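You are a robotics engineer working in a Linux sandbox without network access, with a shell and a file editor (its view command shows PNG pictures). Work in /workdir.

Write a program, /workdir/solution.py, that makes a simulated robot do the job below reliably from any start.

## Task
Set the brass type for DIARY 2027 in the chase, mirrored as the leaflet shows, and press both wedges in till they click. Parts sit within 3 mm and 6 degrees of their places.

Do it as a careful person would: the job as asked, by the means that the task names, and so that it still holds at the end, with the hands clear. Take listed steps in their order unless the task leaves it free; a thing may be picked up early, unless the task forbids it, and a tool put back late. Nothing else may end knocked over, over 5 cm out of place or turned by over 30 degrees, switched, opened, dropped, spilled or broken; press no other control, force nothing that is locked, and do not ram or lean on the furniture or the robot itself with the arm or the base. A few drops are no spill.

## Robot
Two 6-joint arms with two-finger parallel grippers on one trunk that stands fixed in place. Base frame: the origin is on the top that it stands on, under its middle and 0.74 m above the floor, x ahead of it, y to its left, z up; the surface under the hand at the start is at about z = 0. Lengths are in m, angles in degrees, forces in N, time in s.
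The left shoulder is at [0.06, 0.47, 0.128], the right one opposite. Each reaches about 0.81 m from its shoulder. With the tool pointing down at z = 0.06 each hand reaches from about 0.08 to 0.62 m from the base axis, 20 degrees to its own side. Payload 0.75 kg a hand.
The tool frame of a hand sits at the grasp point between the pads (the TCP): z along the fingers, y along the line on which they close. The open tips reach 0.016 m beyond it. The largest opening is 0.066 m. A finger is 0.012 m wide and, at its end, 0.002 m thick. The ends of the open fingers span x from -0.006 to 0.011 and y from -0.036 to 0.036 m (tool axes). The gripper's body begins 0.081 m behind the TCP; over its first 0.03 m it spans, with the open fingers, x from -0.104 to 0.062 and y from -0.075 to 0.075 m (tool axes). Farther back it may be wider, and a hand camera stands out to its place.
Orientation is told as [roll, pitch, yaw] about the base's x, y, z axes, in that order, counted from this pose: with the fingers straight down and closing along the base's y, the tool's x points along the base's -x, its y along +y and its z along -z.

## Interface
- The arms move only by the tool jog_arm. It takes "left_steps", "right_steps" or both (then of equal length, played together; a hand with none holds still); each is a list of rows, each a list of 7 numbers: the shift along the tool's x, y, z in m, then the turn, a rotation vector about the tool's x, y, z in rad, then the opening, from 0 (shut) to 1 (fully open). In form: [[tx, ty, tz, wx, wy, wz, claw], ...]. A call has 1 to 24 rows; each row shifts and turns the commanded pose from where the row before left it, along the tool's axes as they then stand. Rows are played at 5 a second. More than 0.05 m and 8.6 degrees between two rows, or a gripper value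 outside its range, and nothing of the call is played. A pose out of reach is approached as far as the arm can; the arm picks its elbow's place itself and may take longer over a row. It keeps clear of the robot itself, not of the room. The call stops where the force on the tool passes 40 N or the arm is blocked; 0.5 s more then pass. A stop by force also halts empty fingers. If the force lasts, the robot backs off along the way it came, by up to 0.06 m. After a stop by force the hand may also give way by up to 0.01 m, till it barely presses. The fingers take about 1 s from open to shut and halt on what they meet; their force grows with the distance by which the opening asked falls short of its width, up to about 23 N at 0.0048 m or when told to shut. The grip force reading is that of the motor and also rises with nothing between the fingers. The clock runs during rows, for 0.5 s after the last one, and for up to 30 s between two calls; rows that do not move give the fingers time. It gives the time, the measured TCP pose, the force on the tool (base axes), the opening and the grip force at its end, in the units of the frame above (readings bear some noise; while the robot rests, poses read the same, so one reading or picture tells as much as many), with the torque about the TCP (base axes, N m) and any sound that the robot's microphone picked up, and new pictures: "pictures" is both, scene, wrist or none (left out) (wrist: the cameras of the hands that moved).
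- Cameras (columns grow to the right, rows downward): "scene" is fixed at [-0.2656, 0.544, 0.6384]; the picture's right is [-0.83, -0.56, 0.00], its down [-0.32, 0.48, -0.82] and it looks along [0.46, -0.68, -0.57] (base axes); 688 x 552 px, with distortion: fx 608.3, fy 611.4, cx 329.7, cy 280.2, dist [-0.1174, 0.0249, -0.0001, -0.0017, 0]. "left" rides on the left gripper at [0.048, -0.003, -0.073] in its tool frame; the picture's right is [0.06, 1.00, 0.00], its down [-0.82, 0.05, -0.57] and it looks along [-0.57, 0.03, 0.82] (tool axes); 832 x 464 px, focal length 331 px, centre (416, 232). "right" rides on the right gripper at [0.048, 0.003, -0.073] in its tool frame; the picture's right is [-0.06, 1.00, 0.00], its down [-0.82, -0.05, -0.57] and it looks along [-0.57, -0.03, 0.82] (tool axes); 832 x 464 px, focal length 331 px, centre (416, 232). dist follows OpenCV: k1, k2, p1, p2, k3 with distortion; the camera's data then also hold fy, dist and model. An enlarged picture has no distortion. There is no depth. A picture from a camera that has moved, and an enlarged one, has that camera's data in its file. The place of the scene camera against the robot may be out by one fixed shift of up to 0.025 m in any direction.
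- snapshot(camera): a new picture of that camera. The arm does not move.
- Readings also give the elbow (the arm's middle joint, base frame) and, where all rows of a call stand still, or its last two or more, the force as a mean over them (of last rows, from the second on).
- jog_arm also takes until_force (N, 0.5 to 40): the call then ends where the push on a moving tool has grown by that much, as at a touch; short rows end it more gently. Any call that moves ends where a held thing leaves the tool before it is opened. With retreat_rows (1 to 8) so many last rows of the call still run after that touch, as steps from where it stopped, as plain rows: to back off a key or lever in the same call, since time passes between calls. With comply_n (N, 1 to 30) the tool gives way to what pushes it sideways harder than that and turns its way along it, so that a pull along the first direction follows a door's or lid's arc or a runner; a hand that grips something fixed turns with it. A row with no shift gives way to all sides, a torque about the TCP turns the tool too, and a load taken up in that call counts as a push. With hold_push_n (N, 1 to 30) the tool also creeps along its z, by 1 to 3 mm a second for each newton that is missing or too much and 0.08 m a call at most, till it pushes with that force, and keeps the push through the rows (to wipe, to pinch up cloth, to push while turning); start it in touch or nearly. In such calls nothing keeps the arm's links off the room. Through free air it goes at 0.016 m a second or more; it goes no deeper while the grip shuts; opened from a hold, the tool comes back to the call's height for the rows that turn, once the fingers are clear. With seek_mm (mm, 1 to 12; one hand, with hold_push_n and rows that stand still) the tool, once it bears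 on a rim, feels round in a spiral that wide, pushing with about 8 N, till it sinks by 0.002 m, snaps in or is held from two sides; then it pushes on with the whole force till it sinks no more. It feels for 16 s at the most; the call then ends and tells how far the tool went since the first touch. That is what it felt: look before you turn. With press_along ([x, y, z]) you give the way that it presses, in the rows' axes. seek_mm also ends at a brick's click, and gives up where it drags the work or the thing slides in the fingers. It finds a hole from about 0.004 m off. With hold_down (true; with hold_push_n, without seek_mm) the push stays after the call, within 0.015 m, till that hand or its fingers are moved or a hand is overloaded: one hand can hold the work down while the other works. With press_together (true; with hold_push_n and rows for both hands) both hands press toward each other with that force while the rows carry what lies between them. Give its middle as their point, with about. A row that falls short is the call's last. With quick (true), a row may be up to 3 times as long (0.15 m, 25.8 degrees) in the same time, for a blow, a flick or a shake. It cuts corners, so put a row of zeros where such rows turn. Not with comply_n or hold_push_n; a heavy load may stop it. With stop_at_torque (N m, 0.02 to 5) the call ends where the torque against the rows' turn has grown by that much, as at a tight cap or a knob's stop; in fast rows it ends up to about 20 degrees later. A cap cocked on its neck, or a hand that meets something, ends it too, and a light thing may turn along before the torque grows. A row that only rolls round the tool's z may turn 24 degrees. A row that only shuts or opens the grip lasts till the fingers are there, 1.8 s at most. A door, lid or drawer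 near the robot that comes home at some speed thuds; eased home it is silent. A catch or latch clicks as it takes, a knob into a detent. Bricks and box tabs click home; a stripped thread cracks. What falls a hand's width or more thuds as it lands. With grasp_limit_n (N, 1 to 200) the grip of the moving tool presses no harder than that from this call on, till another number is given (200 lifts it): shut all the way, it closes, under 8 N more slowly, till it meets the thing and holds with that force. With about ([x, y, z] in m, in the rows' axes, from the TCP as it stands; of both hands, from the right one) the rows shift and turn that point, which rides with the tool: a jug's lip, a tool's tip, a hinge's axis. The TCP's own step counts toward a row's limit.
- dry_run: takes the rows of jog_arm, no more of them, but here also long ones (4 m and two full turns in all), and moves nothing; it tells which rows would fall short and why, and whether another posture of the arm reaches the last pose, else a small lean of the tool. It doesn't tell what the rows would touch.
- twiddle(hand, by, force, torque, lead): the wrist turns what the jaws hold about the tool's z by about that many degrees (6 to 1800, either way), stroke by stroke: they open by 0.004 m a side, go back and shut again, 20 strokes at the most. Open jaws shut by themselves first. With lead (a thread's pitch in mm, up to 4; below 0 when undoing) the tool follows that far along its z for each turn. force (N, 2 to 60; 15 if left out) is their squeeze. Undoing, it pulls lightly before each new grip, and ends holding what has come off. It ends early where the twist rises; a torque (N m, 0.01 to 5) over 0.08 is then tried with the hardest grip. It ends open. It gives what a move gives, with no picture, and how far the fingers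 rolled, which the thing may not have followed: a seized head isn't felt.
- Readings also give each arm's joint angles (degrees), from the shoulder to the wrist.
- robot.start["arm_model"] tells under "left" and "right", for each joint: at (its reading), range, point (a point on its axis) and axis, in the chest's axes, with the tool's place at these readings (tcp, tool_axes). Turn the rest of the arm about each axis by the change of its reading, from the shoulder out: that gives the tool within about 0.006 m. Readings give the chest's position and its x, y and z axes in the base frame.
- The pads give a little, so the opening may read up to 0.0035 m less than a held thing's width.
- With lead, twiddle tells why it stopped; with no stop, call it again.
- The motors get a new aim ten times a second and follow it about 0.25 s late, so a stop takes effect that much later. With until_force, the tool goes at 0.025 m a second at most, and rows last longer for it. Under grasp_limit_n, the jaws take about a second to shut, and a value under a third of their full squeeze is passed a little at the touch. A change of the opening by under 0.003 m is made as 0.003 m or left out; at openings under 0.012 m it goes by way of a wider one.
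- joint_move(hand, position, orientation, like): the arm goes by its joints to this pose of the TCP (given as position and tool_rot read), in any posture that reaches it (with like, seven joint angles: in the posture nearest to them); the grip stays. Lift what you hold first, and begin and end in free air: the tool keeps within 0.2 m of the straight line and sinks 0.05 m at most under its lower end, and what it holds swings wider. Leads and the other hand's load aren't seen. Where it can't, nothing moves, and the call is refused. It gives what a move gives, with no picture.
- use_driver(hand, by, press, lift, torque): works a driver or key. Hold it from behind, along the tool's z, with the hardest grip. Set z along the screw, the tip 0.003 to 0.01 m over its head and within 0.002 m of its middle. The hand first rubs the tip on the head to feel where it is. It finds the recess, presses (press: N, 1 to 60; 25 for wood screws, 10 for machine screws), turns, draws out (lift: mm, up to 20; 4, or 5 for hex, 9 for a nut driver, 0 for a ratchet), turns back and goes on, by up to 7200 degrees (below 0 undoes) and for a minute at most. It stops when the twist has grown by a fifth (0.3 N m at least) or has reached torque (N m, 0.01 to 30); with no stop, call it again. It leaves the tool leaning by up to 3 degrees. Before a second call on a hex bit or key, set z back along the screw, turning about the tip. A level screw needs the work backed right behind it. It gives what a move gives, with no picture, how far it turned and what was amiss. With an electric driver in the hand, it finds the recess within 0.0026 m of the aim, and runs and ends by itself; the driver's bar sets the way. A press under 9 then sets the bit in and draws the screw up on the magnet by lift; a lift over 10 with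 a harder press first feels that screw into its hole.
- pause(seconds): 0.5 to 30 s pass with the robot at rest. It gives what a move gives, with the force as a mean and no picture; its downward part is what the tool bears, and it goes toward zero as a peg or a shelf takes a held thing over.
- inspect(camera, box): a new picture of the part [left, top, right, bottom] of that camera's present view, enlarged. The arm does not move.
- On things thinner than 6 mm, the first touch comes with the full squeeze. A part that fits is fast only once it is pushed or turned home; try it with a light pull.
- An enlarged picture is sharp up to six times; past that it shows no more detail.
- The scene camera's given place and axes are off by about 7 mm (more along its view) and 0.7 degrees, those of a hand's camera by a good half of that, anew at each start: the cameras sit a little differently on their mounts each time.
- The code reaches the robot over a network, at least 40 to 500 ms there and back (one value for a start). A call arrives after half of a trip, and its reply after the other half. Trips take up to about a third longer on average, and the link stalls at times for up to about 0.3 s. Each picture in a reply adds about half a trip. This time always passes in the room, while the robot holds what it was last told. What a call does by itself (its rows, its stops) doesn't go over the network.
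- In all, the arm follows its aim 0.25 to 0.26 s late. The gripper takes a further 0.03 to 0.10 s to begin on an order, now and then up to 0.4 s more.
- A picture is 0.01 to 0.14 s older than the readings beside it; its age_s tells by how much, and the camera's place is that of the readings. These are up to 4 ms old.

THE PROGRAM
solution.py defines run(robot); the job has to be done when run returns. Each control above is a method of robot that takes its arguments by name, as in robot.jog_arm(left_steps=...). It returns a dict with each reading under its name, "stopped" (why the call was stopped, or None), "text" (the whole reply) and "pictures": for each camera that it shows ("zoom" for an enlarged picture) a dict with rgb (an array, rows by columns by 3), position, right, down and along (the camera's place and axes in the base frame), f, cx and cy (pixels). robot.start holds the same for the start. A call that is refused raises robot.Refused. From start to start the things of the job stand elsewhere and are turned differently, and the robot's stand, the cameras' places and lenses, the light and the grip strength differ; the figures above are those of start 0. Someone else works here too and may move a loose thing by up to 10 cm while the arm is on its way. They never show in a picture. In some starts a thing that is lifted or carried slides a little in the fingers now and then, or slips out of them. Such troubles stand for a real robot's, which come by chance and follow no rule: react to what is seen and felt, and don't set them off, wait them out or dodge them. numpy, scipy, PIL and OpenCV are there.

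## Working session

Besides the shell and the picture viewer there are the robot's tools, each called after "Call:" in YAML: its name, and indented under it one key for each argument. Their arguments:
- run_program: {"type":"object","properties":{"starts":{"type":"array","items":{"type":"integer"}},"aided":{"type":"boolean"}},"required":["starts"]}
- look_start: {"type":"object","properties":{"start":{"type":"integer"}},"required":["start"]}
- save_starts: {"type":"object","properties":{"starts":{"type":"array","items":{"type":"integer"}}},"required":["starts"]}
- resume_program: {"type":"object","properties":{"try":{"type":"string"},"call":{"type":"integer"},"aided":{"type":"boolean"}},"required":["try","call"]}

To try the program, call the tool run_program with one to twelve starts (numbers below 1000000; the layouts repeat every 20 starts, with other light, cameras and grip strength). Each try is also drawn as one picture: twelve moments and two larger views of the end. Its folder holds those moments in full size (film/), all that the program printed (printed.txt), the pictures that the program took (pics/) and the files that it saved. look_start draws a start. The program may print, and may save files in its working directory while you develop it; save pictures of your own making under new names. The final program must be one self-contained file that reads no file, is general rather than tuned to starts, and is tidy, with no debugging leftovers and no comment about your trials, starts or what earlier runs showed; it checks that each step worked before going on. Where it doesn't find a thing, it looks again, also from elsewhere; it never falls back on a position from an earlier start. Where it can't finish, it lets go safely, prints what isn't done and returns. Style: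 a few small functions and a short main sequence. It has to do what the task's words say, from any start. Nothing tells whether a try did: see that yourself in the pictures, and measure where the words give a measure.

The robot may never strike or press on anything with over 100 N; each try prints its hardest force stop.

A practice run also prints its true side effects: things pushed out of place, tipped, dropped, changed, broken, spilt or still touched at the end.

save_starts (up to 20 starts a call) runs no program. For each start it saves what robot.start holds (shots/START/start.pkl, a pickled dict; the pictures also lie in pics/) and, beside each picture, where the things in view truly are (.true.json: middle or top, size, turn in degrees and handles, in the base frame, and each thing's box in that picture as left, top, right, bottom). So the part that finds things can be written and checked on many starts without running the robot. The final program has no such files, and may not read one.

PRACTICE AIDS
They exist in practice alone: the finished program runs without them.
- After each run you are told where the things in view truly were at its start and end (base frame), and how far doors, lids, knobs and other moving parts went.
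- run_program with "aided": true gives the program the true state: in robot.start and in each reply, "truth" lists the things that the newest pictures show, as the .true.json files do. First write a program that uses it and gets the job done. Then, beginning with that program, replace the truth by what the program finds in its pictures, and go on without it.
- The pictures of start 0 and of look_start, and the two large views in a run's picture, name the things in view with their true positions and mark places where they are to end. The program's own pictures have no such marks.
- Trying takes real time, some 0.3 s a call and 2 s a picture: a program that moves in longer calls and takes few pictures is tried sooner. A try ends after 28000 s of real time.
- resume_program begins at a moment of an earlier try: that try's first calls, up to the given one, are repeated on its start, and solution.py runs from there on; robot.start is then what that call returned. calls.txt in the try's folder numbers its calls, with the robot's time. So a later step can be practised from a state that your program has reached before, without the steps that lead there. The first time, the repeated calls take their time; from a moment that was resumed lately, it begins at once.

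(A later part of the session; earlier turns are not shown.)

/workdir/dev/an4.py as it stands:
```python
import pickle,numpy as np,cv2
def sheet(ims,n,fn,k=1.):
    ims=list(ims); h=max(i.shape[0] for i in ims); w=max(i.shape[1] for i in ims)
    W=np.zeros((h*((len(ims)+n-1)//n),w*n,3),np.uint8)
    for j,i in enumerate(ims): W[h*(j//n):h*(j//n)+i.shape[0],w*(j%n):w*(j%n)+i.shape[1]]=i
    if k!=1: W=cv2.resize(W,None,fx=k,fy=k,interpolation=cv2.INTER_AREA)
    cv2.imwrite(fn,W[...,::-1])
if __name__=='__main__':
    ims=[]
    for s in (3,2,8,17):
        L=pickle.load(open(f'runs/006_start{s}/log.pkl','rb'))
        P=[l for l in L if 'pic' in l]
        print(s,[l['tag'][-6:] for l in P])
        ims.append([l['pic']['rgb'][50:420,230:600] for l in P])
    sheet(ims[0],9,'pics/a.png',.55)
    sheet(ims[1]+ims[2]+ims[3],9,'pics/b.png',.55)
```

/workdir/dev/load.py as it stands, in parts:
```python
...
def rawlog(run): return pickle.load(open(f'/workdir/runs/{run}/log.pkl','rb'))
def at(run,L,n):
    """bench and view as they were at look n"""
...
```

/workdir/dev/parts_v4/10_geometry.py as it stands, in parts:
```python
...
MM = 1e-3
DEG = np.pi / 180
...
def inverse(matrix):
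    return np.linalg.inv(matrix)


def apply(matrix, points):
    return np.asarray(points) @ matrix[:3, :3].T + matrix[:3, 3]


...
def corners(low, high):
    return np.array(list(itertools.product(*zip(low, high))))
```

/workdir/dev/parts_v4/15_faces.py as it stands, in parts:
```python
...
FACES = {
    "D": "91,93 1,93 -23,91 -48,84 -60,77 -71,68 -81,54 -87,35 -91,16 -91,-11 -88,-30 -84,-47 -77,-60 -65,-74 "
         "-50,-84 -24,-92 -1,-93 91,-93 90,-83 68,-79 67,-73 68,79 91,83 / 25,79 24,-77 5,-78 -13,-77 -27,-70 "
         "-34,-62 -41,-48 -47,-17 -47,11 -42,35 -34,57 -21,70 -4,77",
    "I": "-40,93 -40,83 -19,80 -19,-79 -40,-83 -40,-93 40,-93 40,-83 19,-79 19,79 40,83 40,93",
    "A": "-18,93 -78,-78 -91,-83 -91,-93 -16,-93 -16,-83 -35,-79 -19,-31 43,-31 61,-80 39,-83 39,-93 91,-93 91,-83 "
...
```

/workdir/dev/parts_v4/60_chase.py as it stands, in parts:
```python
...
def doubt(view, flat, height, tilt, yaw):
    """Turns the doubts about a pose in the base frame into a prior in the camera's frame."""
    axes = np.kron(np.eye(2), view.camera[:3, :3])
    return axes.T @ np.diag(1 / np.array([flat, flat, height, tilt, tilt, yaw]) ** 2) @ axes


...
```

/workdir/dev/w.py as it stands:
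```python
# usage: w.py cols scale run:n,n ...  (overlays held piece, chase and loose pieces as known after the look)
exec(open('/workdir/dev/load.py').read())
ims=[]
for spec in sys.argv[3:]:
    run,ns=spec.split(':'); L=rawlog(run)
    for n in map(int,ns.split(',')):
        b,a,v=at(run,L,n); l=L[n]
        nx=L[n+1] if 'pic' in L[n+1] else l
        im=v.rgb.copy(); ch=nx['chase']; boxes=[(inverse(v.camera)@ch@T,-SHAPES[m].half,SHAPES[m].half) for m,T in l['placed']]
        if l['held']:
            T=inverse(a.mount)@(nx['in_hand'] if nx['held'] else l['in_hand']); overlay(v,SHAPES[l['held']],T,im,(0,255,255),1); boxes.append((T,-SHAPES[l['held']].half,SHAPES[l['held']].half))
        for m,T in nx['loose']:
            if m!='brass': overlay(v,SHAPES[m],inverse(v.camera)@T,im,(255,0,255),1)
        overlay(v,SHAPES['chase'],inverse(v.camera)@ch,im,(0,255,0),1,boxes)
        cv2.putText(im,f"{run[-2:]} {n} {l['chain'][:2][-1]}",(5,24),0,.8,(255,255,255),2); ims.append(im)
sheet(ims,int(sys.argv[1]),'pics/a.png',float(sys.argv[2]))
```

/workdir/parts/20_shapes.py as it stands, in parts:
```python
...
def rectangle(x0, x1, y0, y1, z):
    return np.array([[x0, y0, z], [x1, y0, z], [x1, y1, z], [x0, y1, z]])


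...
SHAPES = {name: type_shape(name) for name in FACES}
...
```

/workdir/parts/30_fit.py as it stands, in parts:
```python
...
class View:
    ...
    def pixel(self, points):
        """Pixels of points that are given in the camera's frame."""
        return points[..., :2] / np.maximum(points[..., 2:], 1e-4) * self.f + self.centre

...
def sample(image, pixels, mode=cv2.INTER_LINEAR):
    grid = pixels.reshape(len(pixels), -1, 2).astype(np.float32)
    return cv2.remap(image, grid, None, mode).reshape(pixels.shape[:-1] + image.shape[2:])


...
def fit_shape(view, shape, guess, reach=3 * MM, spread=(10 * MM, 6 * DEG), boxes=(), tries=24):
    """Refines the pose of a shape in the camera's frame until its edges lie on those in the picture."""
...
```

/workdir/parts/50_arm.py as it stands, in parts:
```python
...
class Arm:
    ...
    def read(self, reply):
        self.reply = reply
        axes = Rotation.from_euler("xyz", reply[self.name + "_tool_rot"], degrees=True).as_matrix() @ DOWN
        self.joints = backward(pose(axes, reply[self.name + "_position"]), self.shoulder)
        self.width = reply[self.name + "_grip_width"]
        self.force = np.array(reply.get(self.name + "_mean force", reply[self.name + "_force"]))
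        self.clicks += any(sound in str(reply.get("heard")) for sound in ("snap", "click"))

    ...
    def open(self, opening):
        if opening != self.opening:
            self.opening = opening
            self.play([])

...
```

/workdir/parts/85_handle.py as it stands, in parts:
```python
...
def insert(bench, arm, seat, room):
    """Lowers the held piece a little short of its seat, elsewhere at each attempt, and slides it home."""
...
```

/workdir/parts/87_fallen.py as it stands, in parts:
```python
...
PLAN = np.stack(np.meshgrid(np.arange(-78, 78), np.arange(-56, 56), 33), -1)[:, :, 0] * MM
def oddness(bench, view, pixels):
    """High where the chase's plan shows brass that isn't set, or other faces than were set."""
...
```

```bash
cd /workdir; for s in 65 66 67 68 70; do echo == $s; grep -E "DROP|odd|fished|TROUBLE" runs/023_start$s/notes.txt | cut -c1-135 | awk '/odd/{printf "%s:%s ",$2,$3;next}{print}' | cut -c1-190 | head -34; done; grep -A16 -m1 DROP runs/023_start67/notes.txt | cut -c1-140
```

```text
== 65
DROP I [51.8 -3.6 87.5  8.9  0.3  0.2] 42
TROUBLE test drop 366 334
43:0.26 44:0.59 45:0.26 TROUBLE the A does not lie as it did 521 507
DROP A [-41.7 -23.3  71.6   9.    0.3   0. ] 89
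TROUBLE test drop 636 603
90:0.44 91:0.51 92:0.21 DROP R [-49.5 -17.1  80.4  -8.9  -0.2  -0.6] 111
TROUBLE test drop 799 764
112:0.89 113:0.94    fished R [ -35.8  -26.8   23.8 -179.9    0.1   90. ] 0.054 0.0285 [ 0.9  0.3 -1.5 -0.2 -0.   0.3]
115:0.24 116:0.13 DROP Y [-58.6 -43.9  66.2   9.   -0.1  -0. ] 130
TROUBLE test drop 954 764
131:0.24 132:0.3 DROP 7 [-22.7  -7.6  83.    9.1  -0.1   0. ] 173
TROUBLE test drop 1031 1211
174:0.67 175:0.52    fished 7 [ -24.9    1.6   24.3 -179.9    0.    90. ] 0.054 0.0165 [-0.3  0.7 -0.9  0.1 -0.1 -0.2]
177:0.23 178:0.29 
== 66
DROP R [51.8 -2.8 67.6  8.8 -0.2 -0.1] 65
TROUBLE test drop 526 274
66:0.68 67:0.67    fished R [ 46.9 -22.5  24.2 180.   -0.3 -90. ] 0.054 0.0201 [ 2.7  0.7 -2.6  0.1 -0.4 -0. ]
69:0.62 70:0.63    fished R [  23.4   17.9   37.  -180.     0.2   60. ] 0.054 0.0 [ 0.3 -0.5 -1.1  0.2 -0.1  0.2]
71:0.63 72:0.62    fished R [  25.8   25.9   36.8  180.    -0.1 -180. ] 0.054 0.0 [-0.8  0.2 -1.9  0.1  0.1 -0.2]
73:0.6 74:0.63    fished R [  26.4   27.    37.  -179.9    0.  -180. ] 0.054 0.0 [-0.8 -0.2 -1.1  0.2  0.1 -0.2]
75:0.62 76:0.62    fished R [  26.4   26.8   37.  -179.9    0.  -180. ] 0.054 0.0 [ 0.8  3.  -3.2  0.6  0.2  0.1]
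77:0.6 78:0.62    fished R [  26.4   26.9   36.9 -179.9   -0.   180. ] 0.054 0.0 [-0.4  0.2 -0.5  0.3 -0.2 -0.1]
DROP Y [ 30.7 -11.5  70.8   8.6   0.1   0.1] 92
TROUBLE test drop 789 274
93:0.88 94:0.88    fished Y [  36.   -16.6   24.3 -179.9   -0.2  -90. ] 0.054 0.0192 [-0.8 -1.  -0.9 -0.1 -0.1 -0.2]
96:0.67 97:0.68    fished Y [ 24.7  18.   36.9 180.    0.2  60. ] 0.054 0.0 [-2.2 -0.8 -1.6  0.1  0.4  0.1]
98:0.69 99:0.66    fished Y [  26.9   25.8   36.9 -179.9   -0.   180. ] 0.054 0.0 [ 0.1  0.8 -2.3  0.2  0.1 -0.3]
100:0.66 101:0.62    fished Y [  27.1   27.    37.  -179.9   -0.   180. ] 0.054 0.0 [ 1.3  2.1 -1.9 -0.1 -0.2 -0. ]
102:0.68 103:0.65    fished Y [  27.5   26.8   36.7 -179.9    0.  -180. ] 0.054 0.0 [-1.3  1.3 -2.4  0.2 -0.2 -0.3]
104:0.68 105:0.63    fished Y [  27.1   27.    37.  -179.9   -0.   180. ] 0.054 0.0 [-1.2  0.1 -0.7 -0.1  0.1 -0. ]
112:0.71 113:0.72    fished Y [  22.5   18.5   37.2 -179.8    0.  -180. ] 0.054 0.0 [-0.1  1.  -0.7  0.3 -0.   0.1]
114:0.62 115:0.61    fished Y [  27.2   27.    37.  -179.9   -0.   180. ] 0.054 0.0 [-1.3 -0.7 -0.9  0.1  0.2 -0.3]
116:0.66 117:0.62    fished Y [  27.4   27.2   36.9 -179.9    0.1 -180. ] 0.054 0.0 [-1.3  0.3 -0.9  0.1 -0.  -0.5]
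118:0.63 119:0.64    fished Y [  27.1   27.    37.  -179.8    0.  -180. ] 0.054 0.0 [-1.3  0.2 -3.   0.1  0.4 -0.1]
120:0.63 121:0.62    fished Y [  26.8   26.9   36.9 -179.9   -0.   180. ] 0.054 0.0 [-0.7  0.1  0.4  0.1  0.2 -0.2]
122:0.68 123:0.63    fished Y [  27.2   27.2   36.9 -179.9    0.  -180. ] 0.054 0.0 [-1.   1.8 -3.1  0.5  0.1 -0.1]
DROP 2 [ -5.  -13.7  77.9   8.9  -0.2  -0.1] 138
TROUBLE test drop 1294 1267
139:0.79 140:0.76    fished 2 [ -2.4 -18.8  13.8 179.9   0.2  90. ] 0.054 0.0165 [ 0.5  0.2 -1.2 -0.1  0.2 -0.1]
142:0.69 143:0.69    fished 2 [ 24.8  17.8  37.1 180.    0.2  60. ] 0.054 0.0 [-2.2  0.5 -0.1  0.1 -0.2  0. ]
144:0.67 145:0.67    fished 2 [  27.2   25.8   36.6 -180.    -0.   180. ] 0.054 0.0 [-1.8 -0.2 -1.7  0.2 -0.  -0.2]
146:0.67 147:0.62    fished 2 [  27.3   26.9   36.9 -179.9   -0.   180. ] 0.054 0.0 [-0.5 -0.  -3.   0.   0.2  0.3]
148:0.66 149:0.62    fished 2 [  27.1   26.8   36.9 -179.9   -0.   180. ] 0.054 0.0 [-0.4 -0.  -1.4  0.1 -0.2 -0.1]
150:0.65 151:0.62    fished 2 [  27.2   27.    37.  -179.8    0.  -180. ] 0.054 0.0 [-0.6  1.2 -1.5  0.1  0.1 -0.5]
160:0.64 161:0.64    fished 2 [  27.6   27.    37.  -179.9   -0.1  180. ] 0.054 0.0 [ 0.   1.1 -2.4  0.2  0.5 -0.3]
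162:0.62 163:0.62    fished 2 [  27.5   26.9   36.9 -179.9   -0.   180. ] 0.054 0.0 [ 1.6  0.9 -1.6  0.3 -0.2 -0.1]
164:0.68 165:0.62    fished 2 [  27.3   27.    37.  -179.9   -0.   180. ] 0.054 0.0 [-1.6 -0.  -1.3  0.3  0.2 -0.3]
166:0.69 167:0.62    fished 2 [  27.1   27.1   36.7 -180.    -0.   180. ] 0.054 0.0 [-2.8  0.3 -1.7  0.2  0.2 -0.2]
== 67
DROP D [-23.7  -5.9  66.1   8.9  -0.3  -0.4] 32
TROUBLE test drop 264 319
33:0.93 34:0.96    fished D [ -25.5   22.7   14.  -180.    -0.    90. ] 0.04 0.0202 [-1.6 -1.1 -1.6 -0.2  0.2 -0.4]
36:0.0 37:0.0 46:0.0 47:0.0 TROUBLE the chase is not where it was 264 514
58:0.0 59:0.0 DROP A [-2.3 39.2 75.3 -9.3 -0.4 -0.1] 84
TROUBLE test drop 264 733
85:0.92 86:0.91    fished A [ -1.5  23.3  24.  180.   -0.1   0. ] 0.054 0.0314 [ 0.4 -0.1 -1.9  0.2  0.1 -0.1]
88:0.24 89:0.25 95:0.25 96:0.28 TROUBLE the right arm did not get there: stopped in row 7 (right hand): the held thing left the tool; the commanded pose is now the mea
110:0.38 111:0.36 DROP R [ 17.9 -11.8  89.5  -9.2  -0.1  -0.1] 116
TROUBLE test drop 264 952
117:0.89 118:0.88    fished R [ 19.6 -22.5  14.  179.9  -0.   90. ] 0.054 0.0202 [ 1.2 -0.8 -0.4 -0.1 -0.2 -0.1]
120:0.35 121:0.32 130:0.34 131:0.35 DROP 2 [23.   0.1 78.1  9.  -0.1  0.3] 154
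TROUBLE test drop 1222 1254
155:0.86 156:0.86    fished 2 [  25.7  -23.7   14.3 -179.9   -0.1  -90. ] 0.04 0.0166 [-0.3 -1.1 -1.4 -0.   0.4  0. ]
TROUBLE the right arm did not get there: stopped in row 8 (right hand): the held thing left the tool; the commanded pose is now the mea
158:0.85 159:0.86    fished 2 [  27.3  -24.2   14.2 -179.9    0.   -90. ] 0.04 0.0166 [-0.8  0.4 -0.7 -0.1  0.   0.2]
161:0.49 162:0.43 169:0.36 170:0.44 TROUBLE the right arm did not get there: out of reach 1222 1424
175:0.43 176:0.45 182:0.5 183:0.22 TROUBLE the right arm did not get there: stopped in row 12 (right hand): the held thing left the tool; the commanded pose is now the me
198:0.44 199:0.45 206:0.51 207:0.52    fished 0 [  21.6   22.    37.2 -180.    -0.2  -30. ] 0.054 0.0 [-1.1 -1.1 -2.5 -0.3 -0.   0.2]
208:0.36 209:0.32 217:0.37 218:0.18 229:0.36 230:0.51 231:0.37 DROP 2 [36.4 14.2 75.7  8.9 -0.2 -0.2] 236
TROUBLE test drop 1222 1836
237:0.42 238:0.45 DROP 7 [ -7.  -23.8  78.5  -9.2   0.3   0.1] 253
TROUBLE test drop 1222 1934
254:0.57 255:0.69    fished 7 [-24.4 -31.3  24.1 180.    0.   30. ] 0.054 0.0 [-3.8  1.6 -1.3  0.4  0.4  0.2]
256:0.35 257:0.69 258:0.7    fished 7 [-12.8 -24.9  24.3 180.   -0.    0. ] 0.054 0.0224 [ 1.6 -0.6 -0.9 -0.   0.1 -0.3]
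260:0.51 261:0.36 267:0.4 268:0.5 DROP wedge [22.7  5.2 67.6 -8.6  0.2 -0.1] 296
TROUBLE test drop 2276 2243
297:0.53 298:0.53    fished wedge [  24.5  -17.    37.4 -180.     0.    60. ] 0.054 0.0128 [ 1.2 -1.  -2.3 -0.1 -0.3  0.2]
300:0.36 301:0.42 314:0.35 315:0.26 
== 68
TROUBLE the left arm did not get there: stopped in row 7 (left hand): the held thing left the tool; the commanded pose is now the measu
47:0.17 48:0.15 54:0.11 55:0.22 TROUBLE the left arm did not get there: stopped in row 4 (left hand): the held thing left the tool; the commanded pose is now the measu
61:0.17 62:0.15 TROUBLE the I does not sit in its place 718 656
DROP 0 [ -18.5   17.1   79.1   -8.8   -0.6 -179.9] 134
TROUBLE test drop 1044 1080
135:0.21 136:0.32 155:0.21 156:0.32 DROP wedge [-34.6  39.2  72.2   8.8   0.1 180. ] 208
TROUBLE test drop 1662 1524
209:0.27 210:0.35 
== 70
DROP D [-46.9  36.3  67.3   8.9   0.    0.4] 33
TROUBLE test drop 347 302
34:0.0 35:0.0 42:0.0 43:0.0 TROUBLE the left arm did not get there: stopped in row 8 (left hand): the held thing left the tool; the commanded pose is now the measu
57:0.22 58:0.58 59:0.22 DROP I [ 1.4 21.7 67.2  8.8  0.  -0.1] 65
TROUBLE test drop 586 502
66:0.38 67:0.64 68:0.46 DROP A [ 22.1 -13.4  77.9   8.8   0.2   0.4] 82
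TROUBLE test drop 714 679
83:0.7 84:0.61    fished A [  25.6  -21.6   14.  -180.    -0.    90. ] 0.04 0.0202 [ 0.1 -1.1 -1.5 -0.2  0.1 -0. ]
86:0.15 87:0.35 TROUBLE the left arm did not get there: stopped in row 8 (left hand): the held thing left the tool; the commanded pose is now the measu
101:0.16 102:0.29 109:0.17 110:0.22 DROP Y [29.6 26.6 69.7 -9.3 -0.1  0. ] 124
TROUBLE test drop 1072 1109
125:0.47 126:0.48 TROUBLE the Y can't be found 1278 1348
165:0.49 166:0.49 TROUBLE the Y can't be found 1520 1591
204:0.48 205:0.47 TROUBLE the Y can't be found 1763 1834
243:0.48 244:0.48 TROUBLE the Y can't be found 2005 2076
282:0.49 283:0.47 TROUBLE the Y can't be found 2248 2318
321:0.49 322:0.47 TROUBLE the Y can't be found 2489 2560
DROP D [-23.7  -5.9  66.1   8.9  -0.3  -0.4] 32
TROUBLE test drop 264 319
   chase 32 0.66 188 [-0.17 -0.39 -0.27  0.02  0.03  0.05]
   chase 33 0.63 151 [ 0.4   0.01  0.61 -0.09  0.28  0.04]
   odd 33 0.93
   chase 34 0.63 133 [-0.08  0.05 -0.29  0.06 -0.27 -0.04]
   odd 34 0.96
   fished D [ -25.5   22.7   14.  -180.    -0.    90. ] 0.04 0.0202 [-1.6 -1.1 -1.6 -0.2  0.2 -0.4]
   held 35 0.01 0.01 52 [-2.2  0.  -1.2  0.  -1.6 -0. ] 0.0202
   chase 36 0.09 163 [ 2.49 -0.32 -0.82 -0.04 -0.06  1.24]
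   odd 36 0.0
   chase 37 0.06 144 [ 2.33 -0.04 -0.67 -0.03 -0.06  0.97]
   odd 37 0.0
   examine D 39 [10.6 10.4  3.1  2.8  2.6] [0.44 0.44 0.26 0.26 0.26] [ 296.9 -169.4   14.3 -179.9    0.   155.4]
   examine D 40 [18.9 17.4  3.1  2.7 -1.5] [0.44 0.44 0.26 0.26 0.26] [ 296.9 -169.4   14.3 -179.9    0.   155.4]
   examine D 41 [28.1 26.5  2.7  2.6  2. ] [0.44 0.44 0.26 0.26 0.26] [ 296.9 -169.4   14.3 -179.9    0.   155.4]
   examine D 42 [37.9 35.9  3.4  2.9 -0.1] [0.44 0.44 0.26 0.26 0.26] [ 296.9 -169.4   14.3 -179.9    0.   155.4]
```

```bash
cd /workdir && python dev/w.py 4 0.5 023_start67:34,35,36 023_start66:69,70,104 023_start70:125,126 023_start67:206,237 023_start70:67,68; python - <<'E'
import pickle,numpy as np
np.set_printoptions(suppress=True,linewidth=200)
L=pickle.load(open('/workdir/runs/023_start67/log.pkl','rb'))
for m in L[-1]['moves']:
    if m['pic']==35: print(m['chain'][1:4],m['time'],np.round(m['grip'][:3,3]*1e3),m['force'],m['width'],m['extra'])
L=pickle.load(open('/workdir/runs/023_start66/log.pkl','rb')); print([n for n,l in enumerate(L[:-1]) if 'odd_spot' in l['chain']][-8:])
E
grep -A12 "DROP wedge" runs/023_start66/notes.txt | cut -c1-130 | tail -14
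```

```text
['fish_out', 'clear_chase', 'find'] 338.1 [ 251. -105.  115.] [ 2.19  2.92 -0.31] 0.0397 {}
['sweep', 'travel', 'fish_out'] 346.5 [229. -71.  60.] [-1.49 -4.28 -0.48] 0.0397 {}
['slide', 'settle', 'fish_out'] 348.3 [230. -71.  36.] [0.02 0.44 1.76] 0.0397 {}
['slide', 'fish_out', 'clear_chase'] 351.1 [228. -72.  15.] [0.3  0.91 1.83] 0.0397 {}
['fish_out', 'clear_chase', 'find'] 352.7 [228. -73.  12.] [-0.69 -1.21  2.34] 0.0202 {}
['slide', 'fish_out', 'clear_chase'] 355.2 [229. -73.  58.] [-0.14  0.07 -3.38] 0.0202 {}
['sweep', 'travel', 'put_down'] 362.0 [ 300. -161.   59.] [ 2.    2.87 -1.48] 0.0202 {}
[561, 562, 563, 564, 565, 566, 567, 568]
DROP wedge [-15.8 -26.2  85.7  -8.6   0.3 179.9] 306
TROUBLE test drop 2982 2870
   chase 306 0.37 115 [ 0.07  0.52 -0.21  0.    0.03 -0.08]
   chase 307 0.36 107 [ 0.09 -0.52  0.61 -0.08 -0.04 -0.03]
   odd 307 0.64
   chase 308 0.37 107 [-0.18  0.25 -0.34  0.07  0.03  0.07]
   odd 308 0.69
   fished wedge [  22.5   18.9   36.6 -179.9    0.  -180. ] 0.054 0.0 [ 1.3  2.  -2.5  0.1  0.3  0. ]
   chase 309 0.46 72 [-0.24  0.05 -0.35  0.06  0.1   0.04]
   odd 309 0.64
   chase 310 0.41 98 [ 0.02 -0.13  0.04  0.02 -0.02  0.02]
   odd 310 0.64
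   fished wedge [  27.3   26.8   36.9 -180.    -0.   180. ] 0.054 0.0 [-0.2  0.2 -0.9  0.1 -0.  -0.6]
```

View /workdir/pics/a.png

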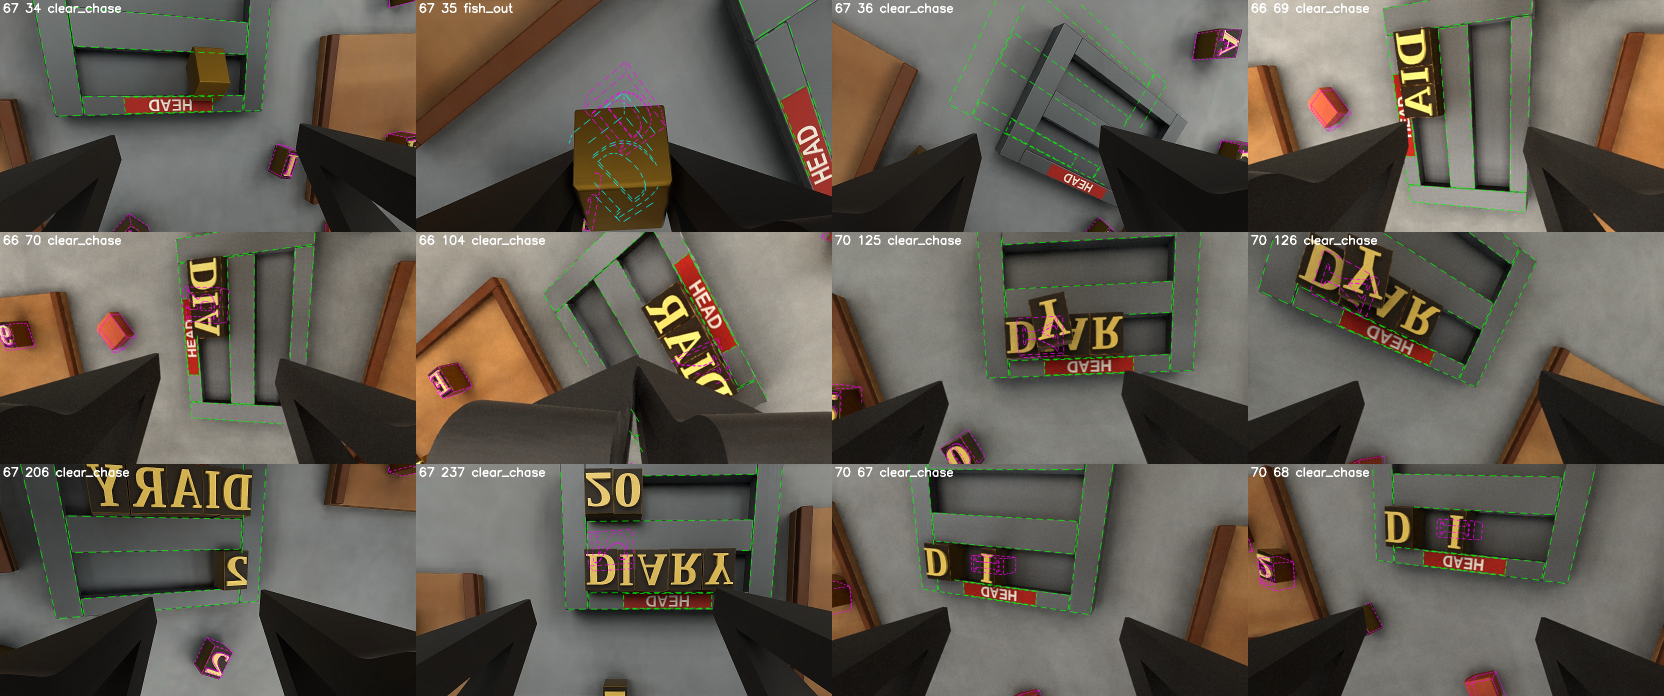

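```bash
cd /workdir && cat > dev/t41.py <<'E'
exec(open('/workdir/dev/load.py').read())
def oddness2(bench, view):
    faces, tops, brass, red = np.zeros((4,) + view.free.shape, np.float32)
    def paint(image, place, points):
        cv2.fillConvexPoly(image, cv2.convexHull(np.int32(view.pixel(apply(place, points)))), 1)
    to_camera = inverse(view.camera) @ bench.chase
    paint(red, to_camera, rectangle(-33, 33, 34, 50, 20) * MM)
    for piece in bench.placed:
        shape = SHAPES[piece.name]
        place = fit_shape(view, shape, to_camera @ piece.pose, 5 * MM, doubt(view, 2 * MM, 0.5 * MM, 0.5 * DEG, 2 * DEG)).pose
        box = corners(-shape.half, shape.half)
        if piece.name != "quad":
            paint(red if piece.name == "wedge" else brass, place, box + np.sign(box) * 2 * MM)
        if piece.name in FACES:
            paint(tops, place, box[1::2])
            rings = [apply(place, np.insert(points, 2, 11.5, axis=1) * MM) for points in shape.rings]
            cv2.fillPoly(faces, [np.int32(16 * view.pixel(points)) for points in rings], 1, shift=4)
    pixels = view.pixel(apply(to_camera, PLAN))
    shine = view.brass * view.smooth[..., 1]
    lit = np.clip(2*shine / (np.percentile(np.r_[shine[faces * view.free > 0], 0], 70)+1)-.7,0,1)
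    isred=view.redness - 0.6 * view.yellowness > 0.42
    size=view.f/view.camera[2,3]*MM
    wrong = 2.5*np.abs(cv2.GaussianBlur(np.float32(lit - faces), (0, 0), 1.0*size))
    odd = np.where(tops, wrong, view.brass * (1 - brass)) + isred * (1 - red)
    odd=sample(np.float32(odd * view.free), pixels)
    return cv2.GaussianBlur(odd, (0, 0), 6),odd,sample(view.rgb,pixels)
ims=[]
for run,lim in (('023_start65',999),('023_start66',145),('023_start66',-1),('023_start67',999),('023_start68',999),('023_start70',170),('021_start56',0)):
    L=rawlog(run); ns=[n for n,l in enumerate(L[:-1]) if 'odd_spot' in l['chain']]
    ns=[112] if lim==0 else [n for n in ns if n>306][:10] if lim<0 else [n for n in ns if n<lim]
    if run[-2:]=='66' and lim>0: ns=ns[:4]+ns[4::4]
    out=[]
    for n in ns:
        b,a,v=at(run,L,n); b.chase=L[n+1]['chase']; old=oddness(b,v,v.pixel(apply(inverse(v.camera)@b.chase,PLAN))).max(); s,o,im=oddness2(b,v)
        out.append(f'{n}:{old*100:.0f}>{s.max()*100:.0f}')
        if (run[-2:],n) in [('66',69),('66',307),('66',308),('70',125),('70',126),('70',67),('70',68),('67',206),('67',237),('67',297),('56',112),('65',44),('70',58),('67',260)]: ims.append(np.vstack([im,np.uint8(np.dstack([np.clip(o,0,1)]*3)*255)]))
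    print(run,*out,flush=True)
sheet(ims,7,'pics/a.png',1.4)
E
python dev/t41.py
```

```text
023_start65 43:26>9 44:59>6 45:26>7 90:44>41 91:50>46 92:21>6 112:88>87 113:94>93 115:24>6 116:13>2 131:24>15 132:30>22 174:66>64 175:52>46 177:23>8 178:29>7
023_start66 66:68>72 67:67>70 69:62>77 70:63>77 71:63>85 75:62>5 93:88>86 98:69>70 102:68>69 112:71>81 116:66>77 120:63>75 139:78>77 144:67>82
023_start66 307:64>88 308:69>85 309:64>79 310:64>77 311:65>77 312:67>77 313:64>97 314:63>91 315:65>97 316:69>88
023_start67 33:93>93 34:96>96 36:0>55 37:0>58 46:0>60 47:0>55 58:0>0 59:0>0 85:92>91 86:91>90 88:24>7 89:26>5 95:25>6 96:28>24 110:39>9 111:36>6 117:89>87 118:88>86 120:35>6 121:33>6 130:34>7 131:35>8 155:86>85 156:86>85 158:85>85 159:86>85 161:48>7 162:43>13 169:36>7 170:44>8 175:43>8 176:44>8 182:50>7 183:23>12 198:44>11 199:45>6 206:51>6 207:52>9 208:36>6 209:32>7 217:37>6 218:18>10 229:36>8 230:51>9 231:37>9 237:41>10 238:45>6 254:57>55 255:69>67 256:35>9 257:69>78 258:70>77 260:51>12 261:36>10 267:41>8 268:49>7 297:54>115 298:53>109 300:36>9 301:42>9 314:35>7 315:26>31
023_start68 47:17>3 48:15>4 54:11>5 55:20>6 61:17>3 62:15>4 135:21>5 136:32>5 155:21>5 156:32>5 209:27>8 210:35>5
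023_start70 34:0>0 35:0>0 42:0>0 43:0>0 57:22>6 58:58>6 59:22>7 66:39>37 67:64>60 68:46>43 83:70>68 84:61>58 86:15>5 87:35>8 101:16>7 102:31>6 109:17>6 110:22>5 125:47>57 126:48>66 165:49>64 166:48>68
021_start56 112:75>107
```

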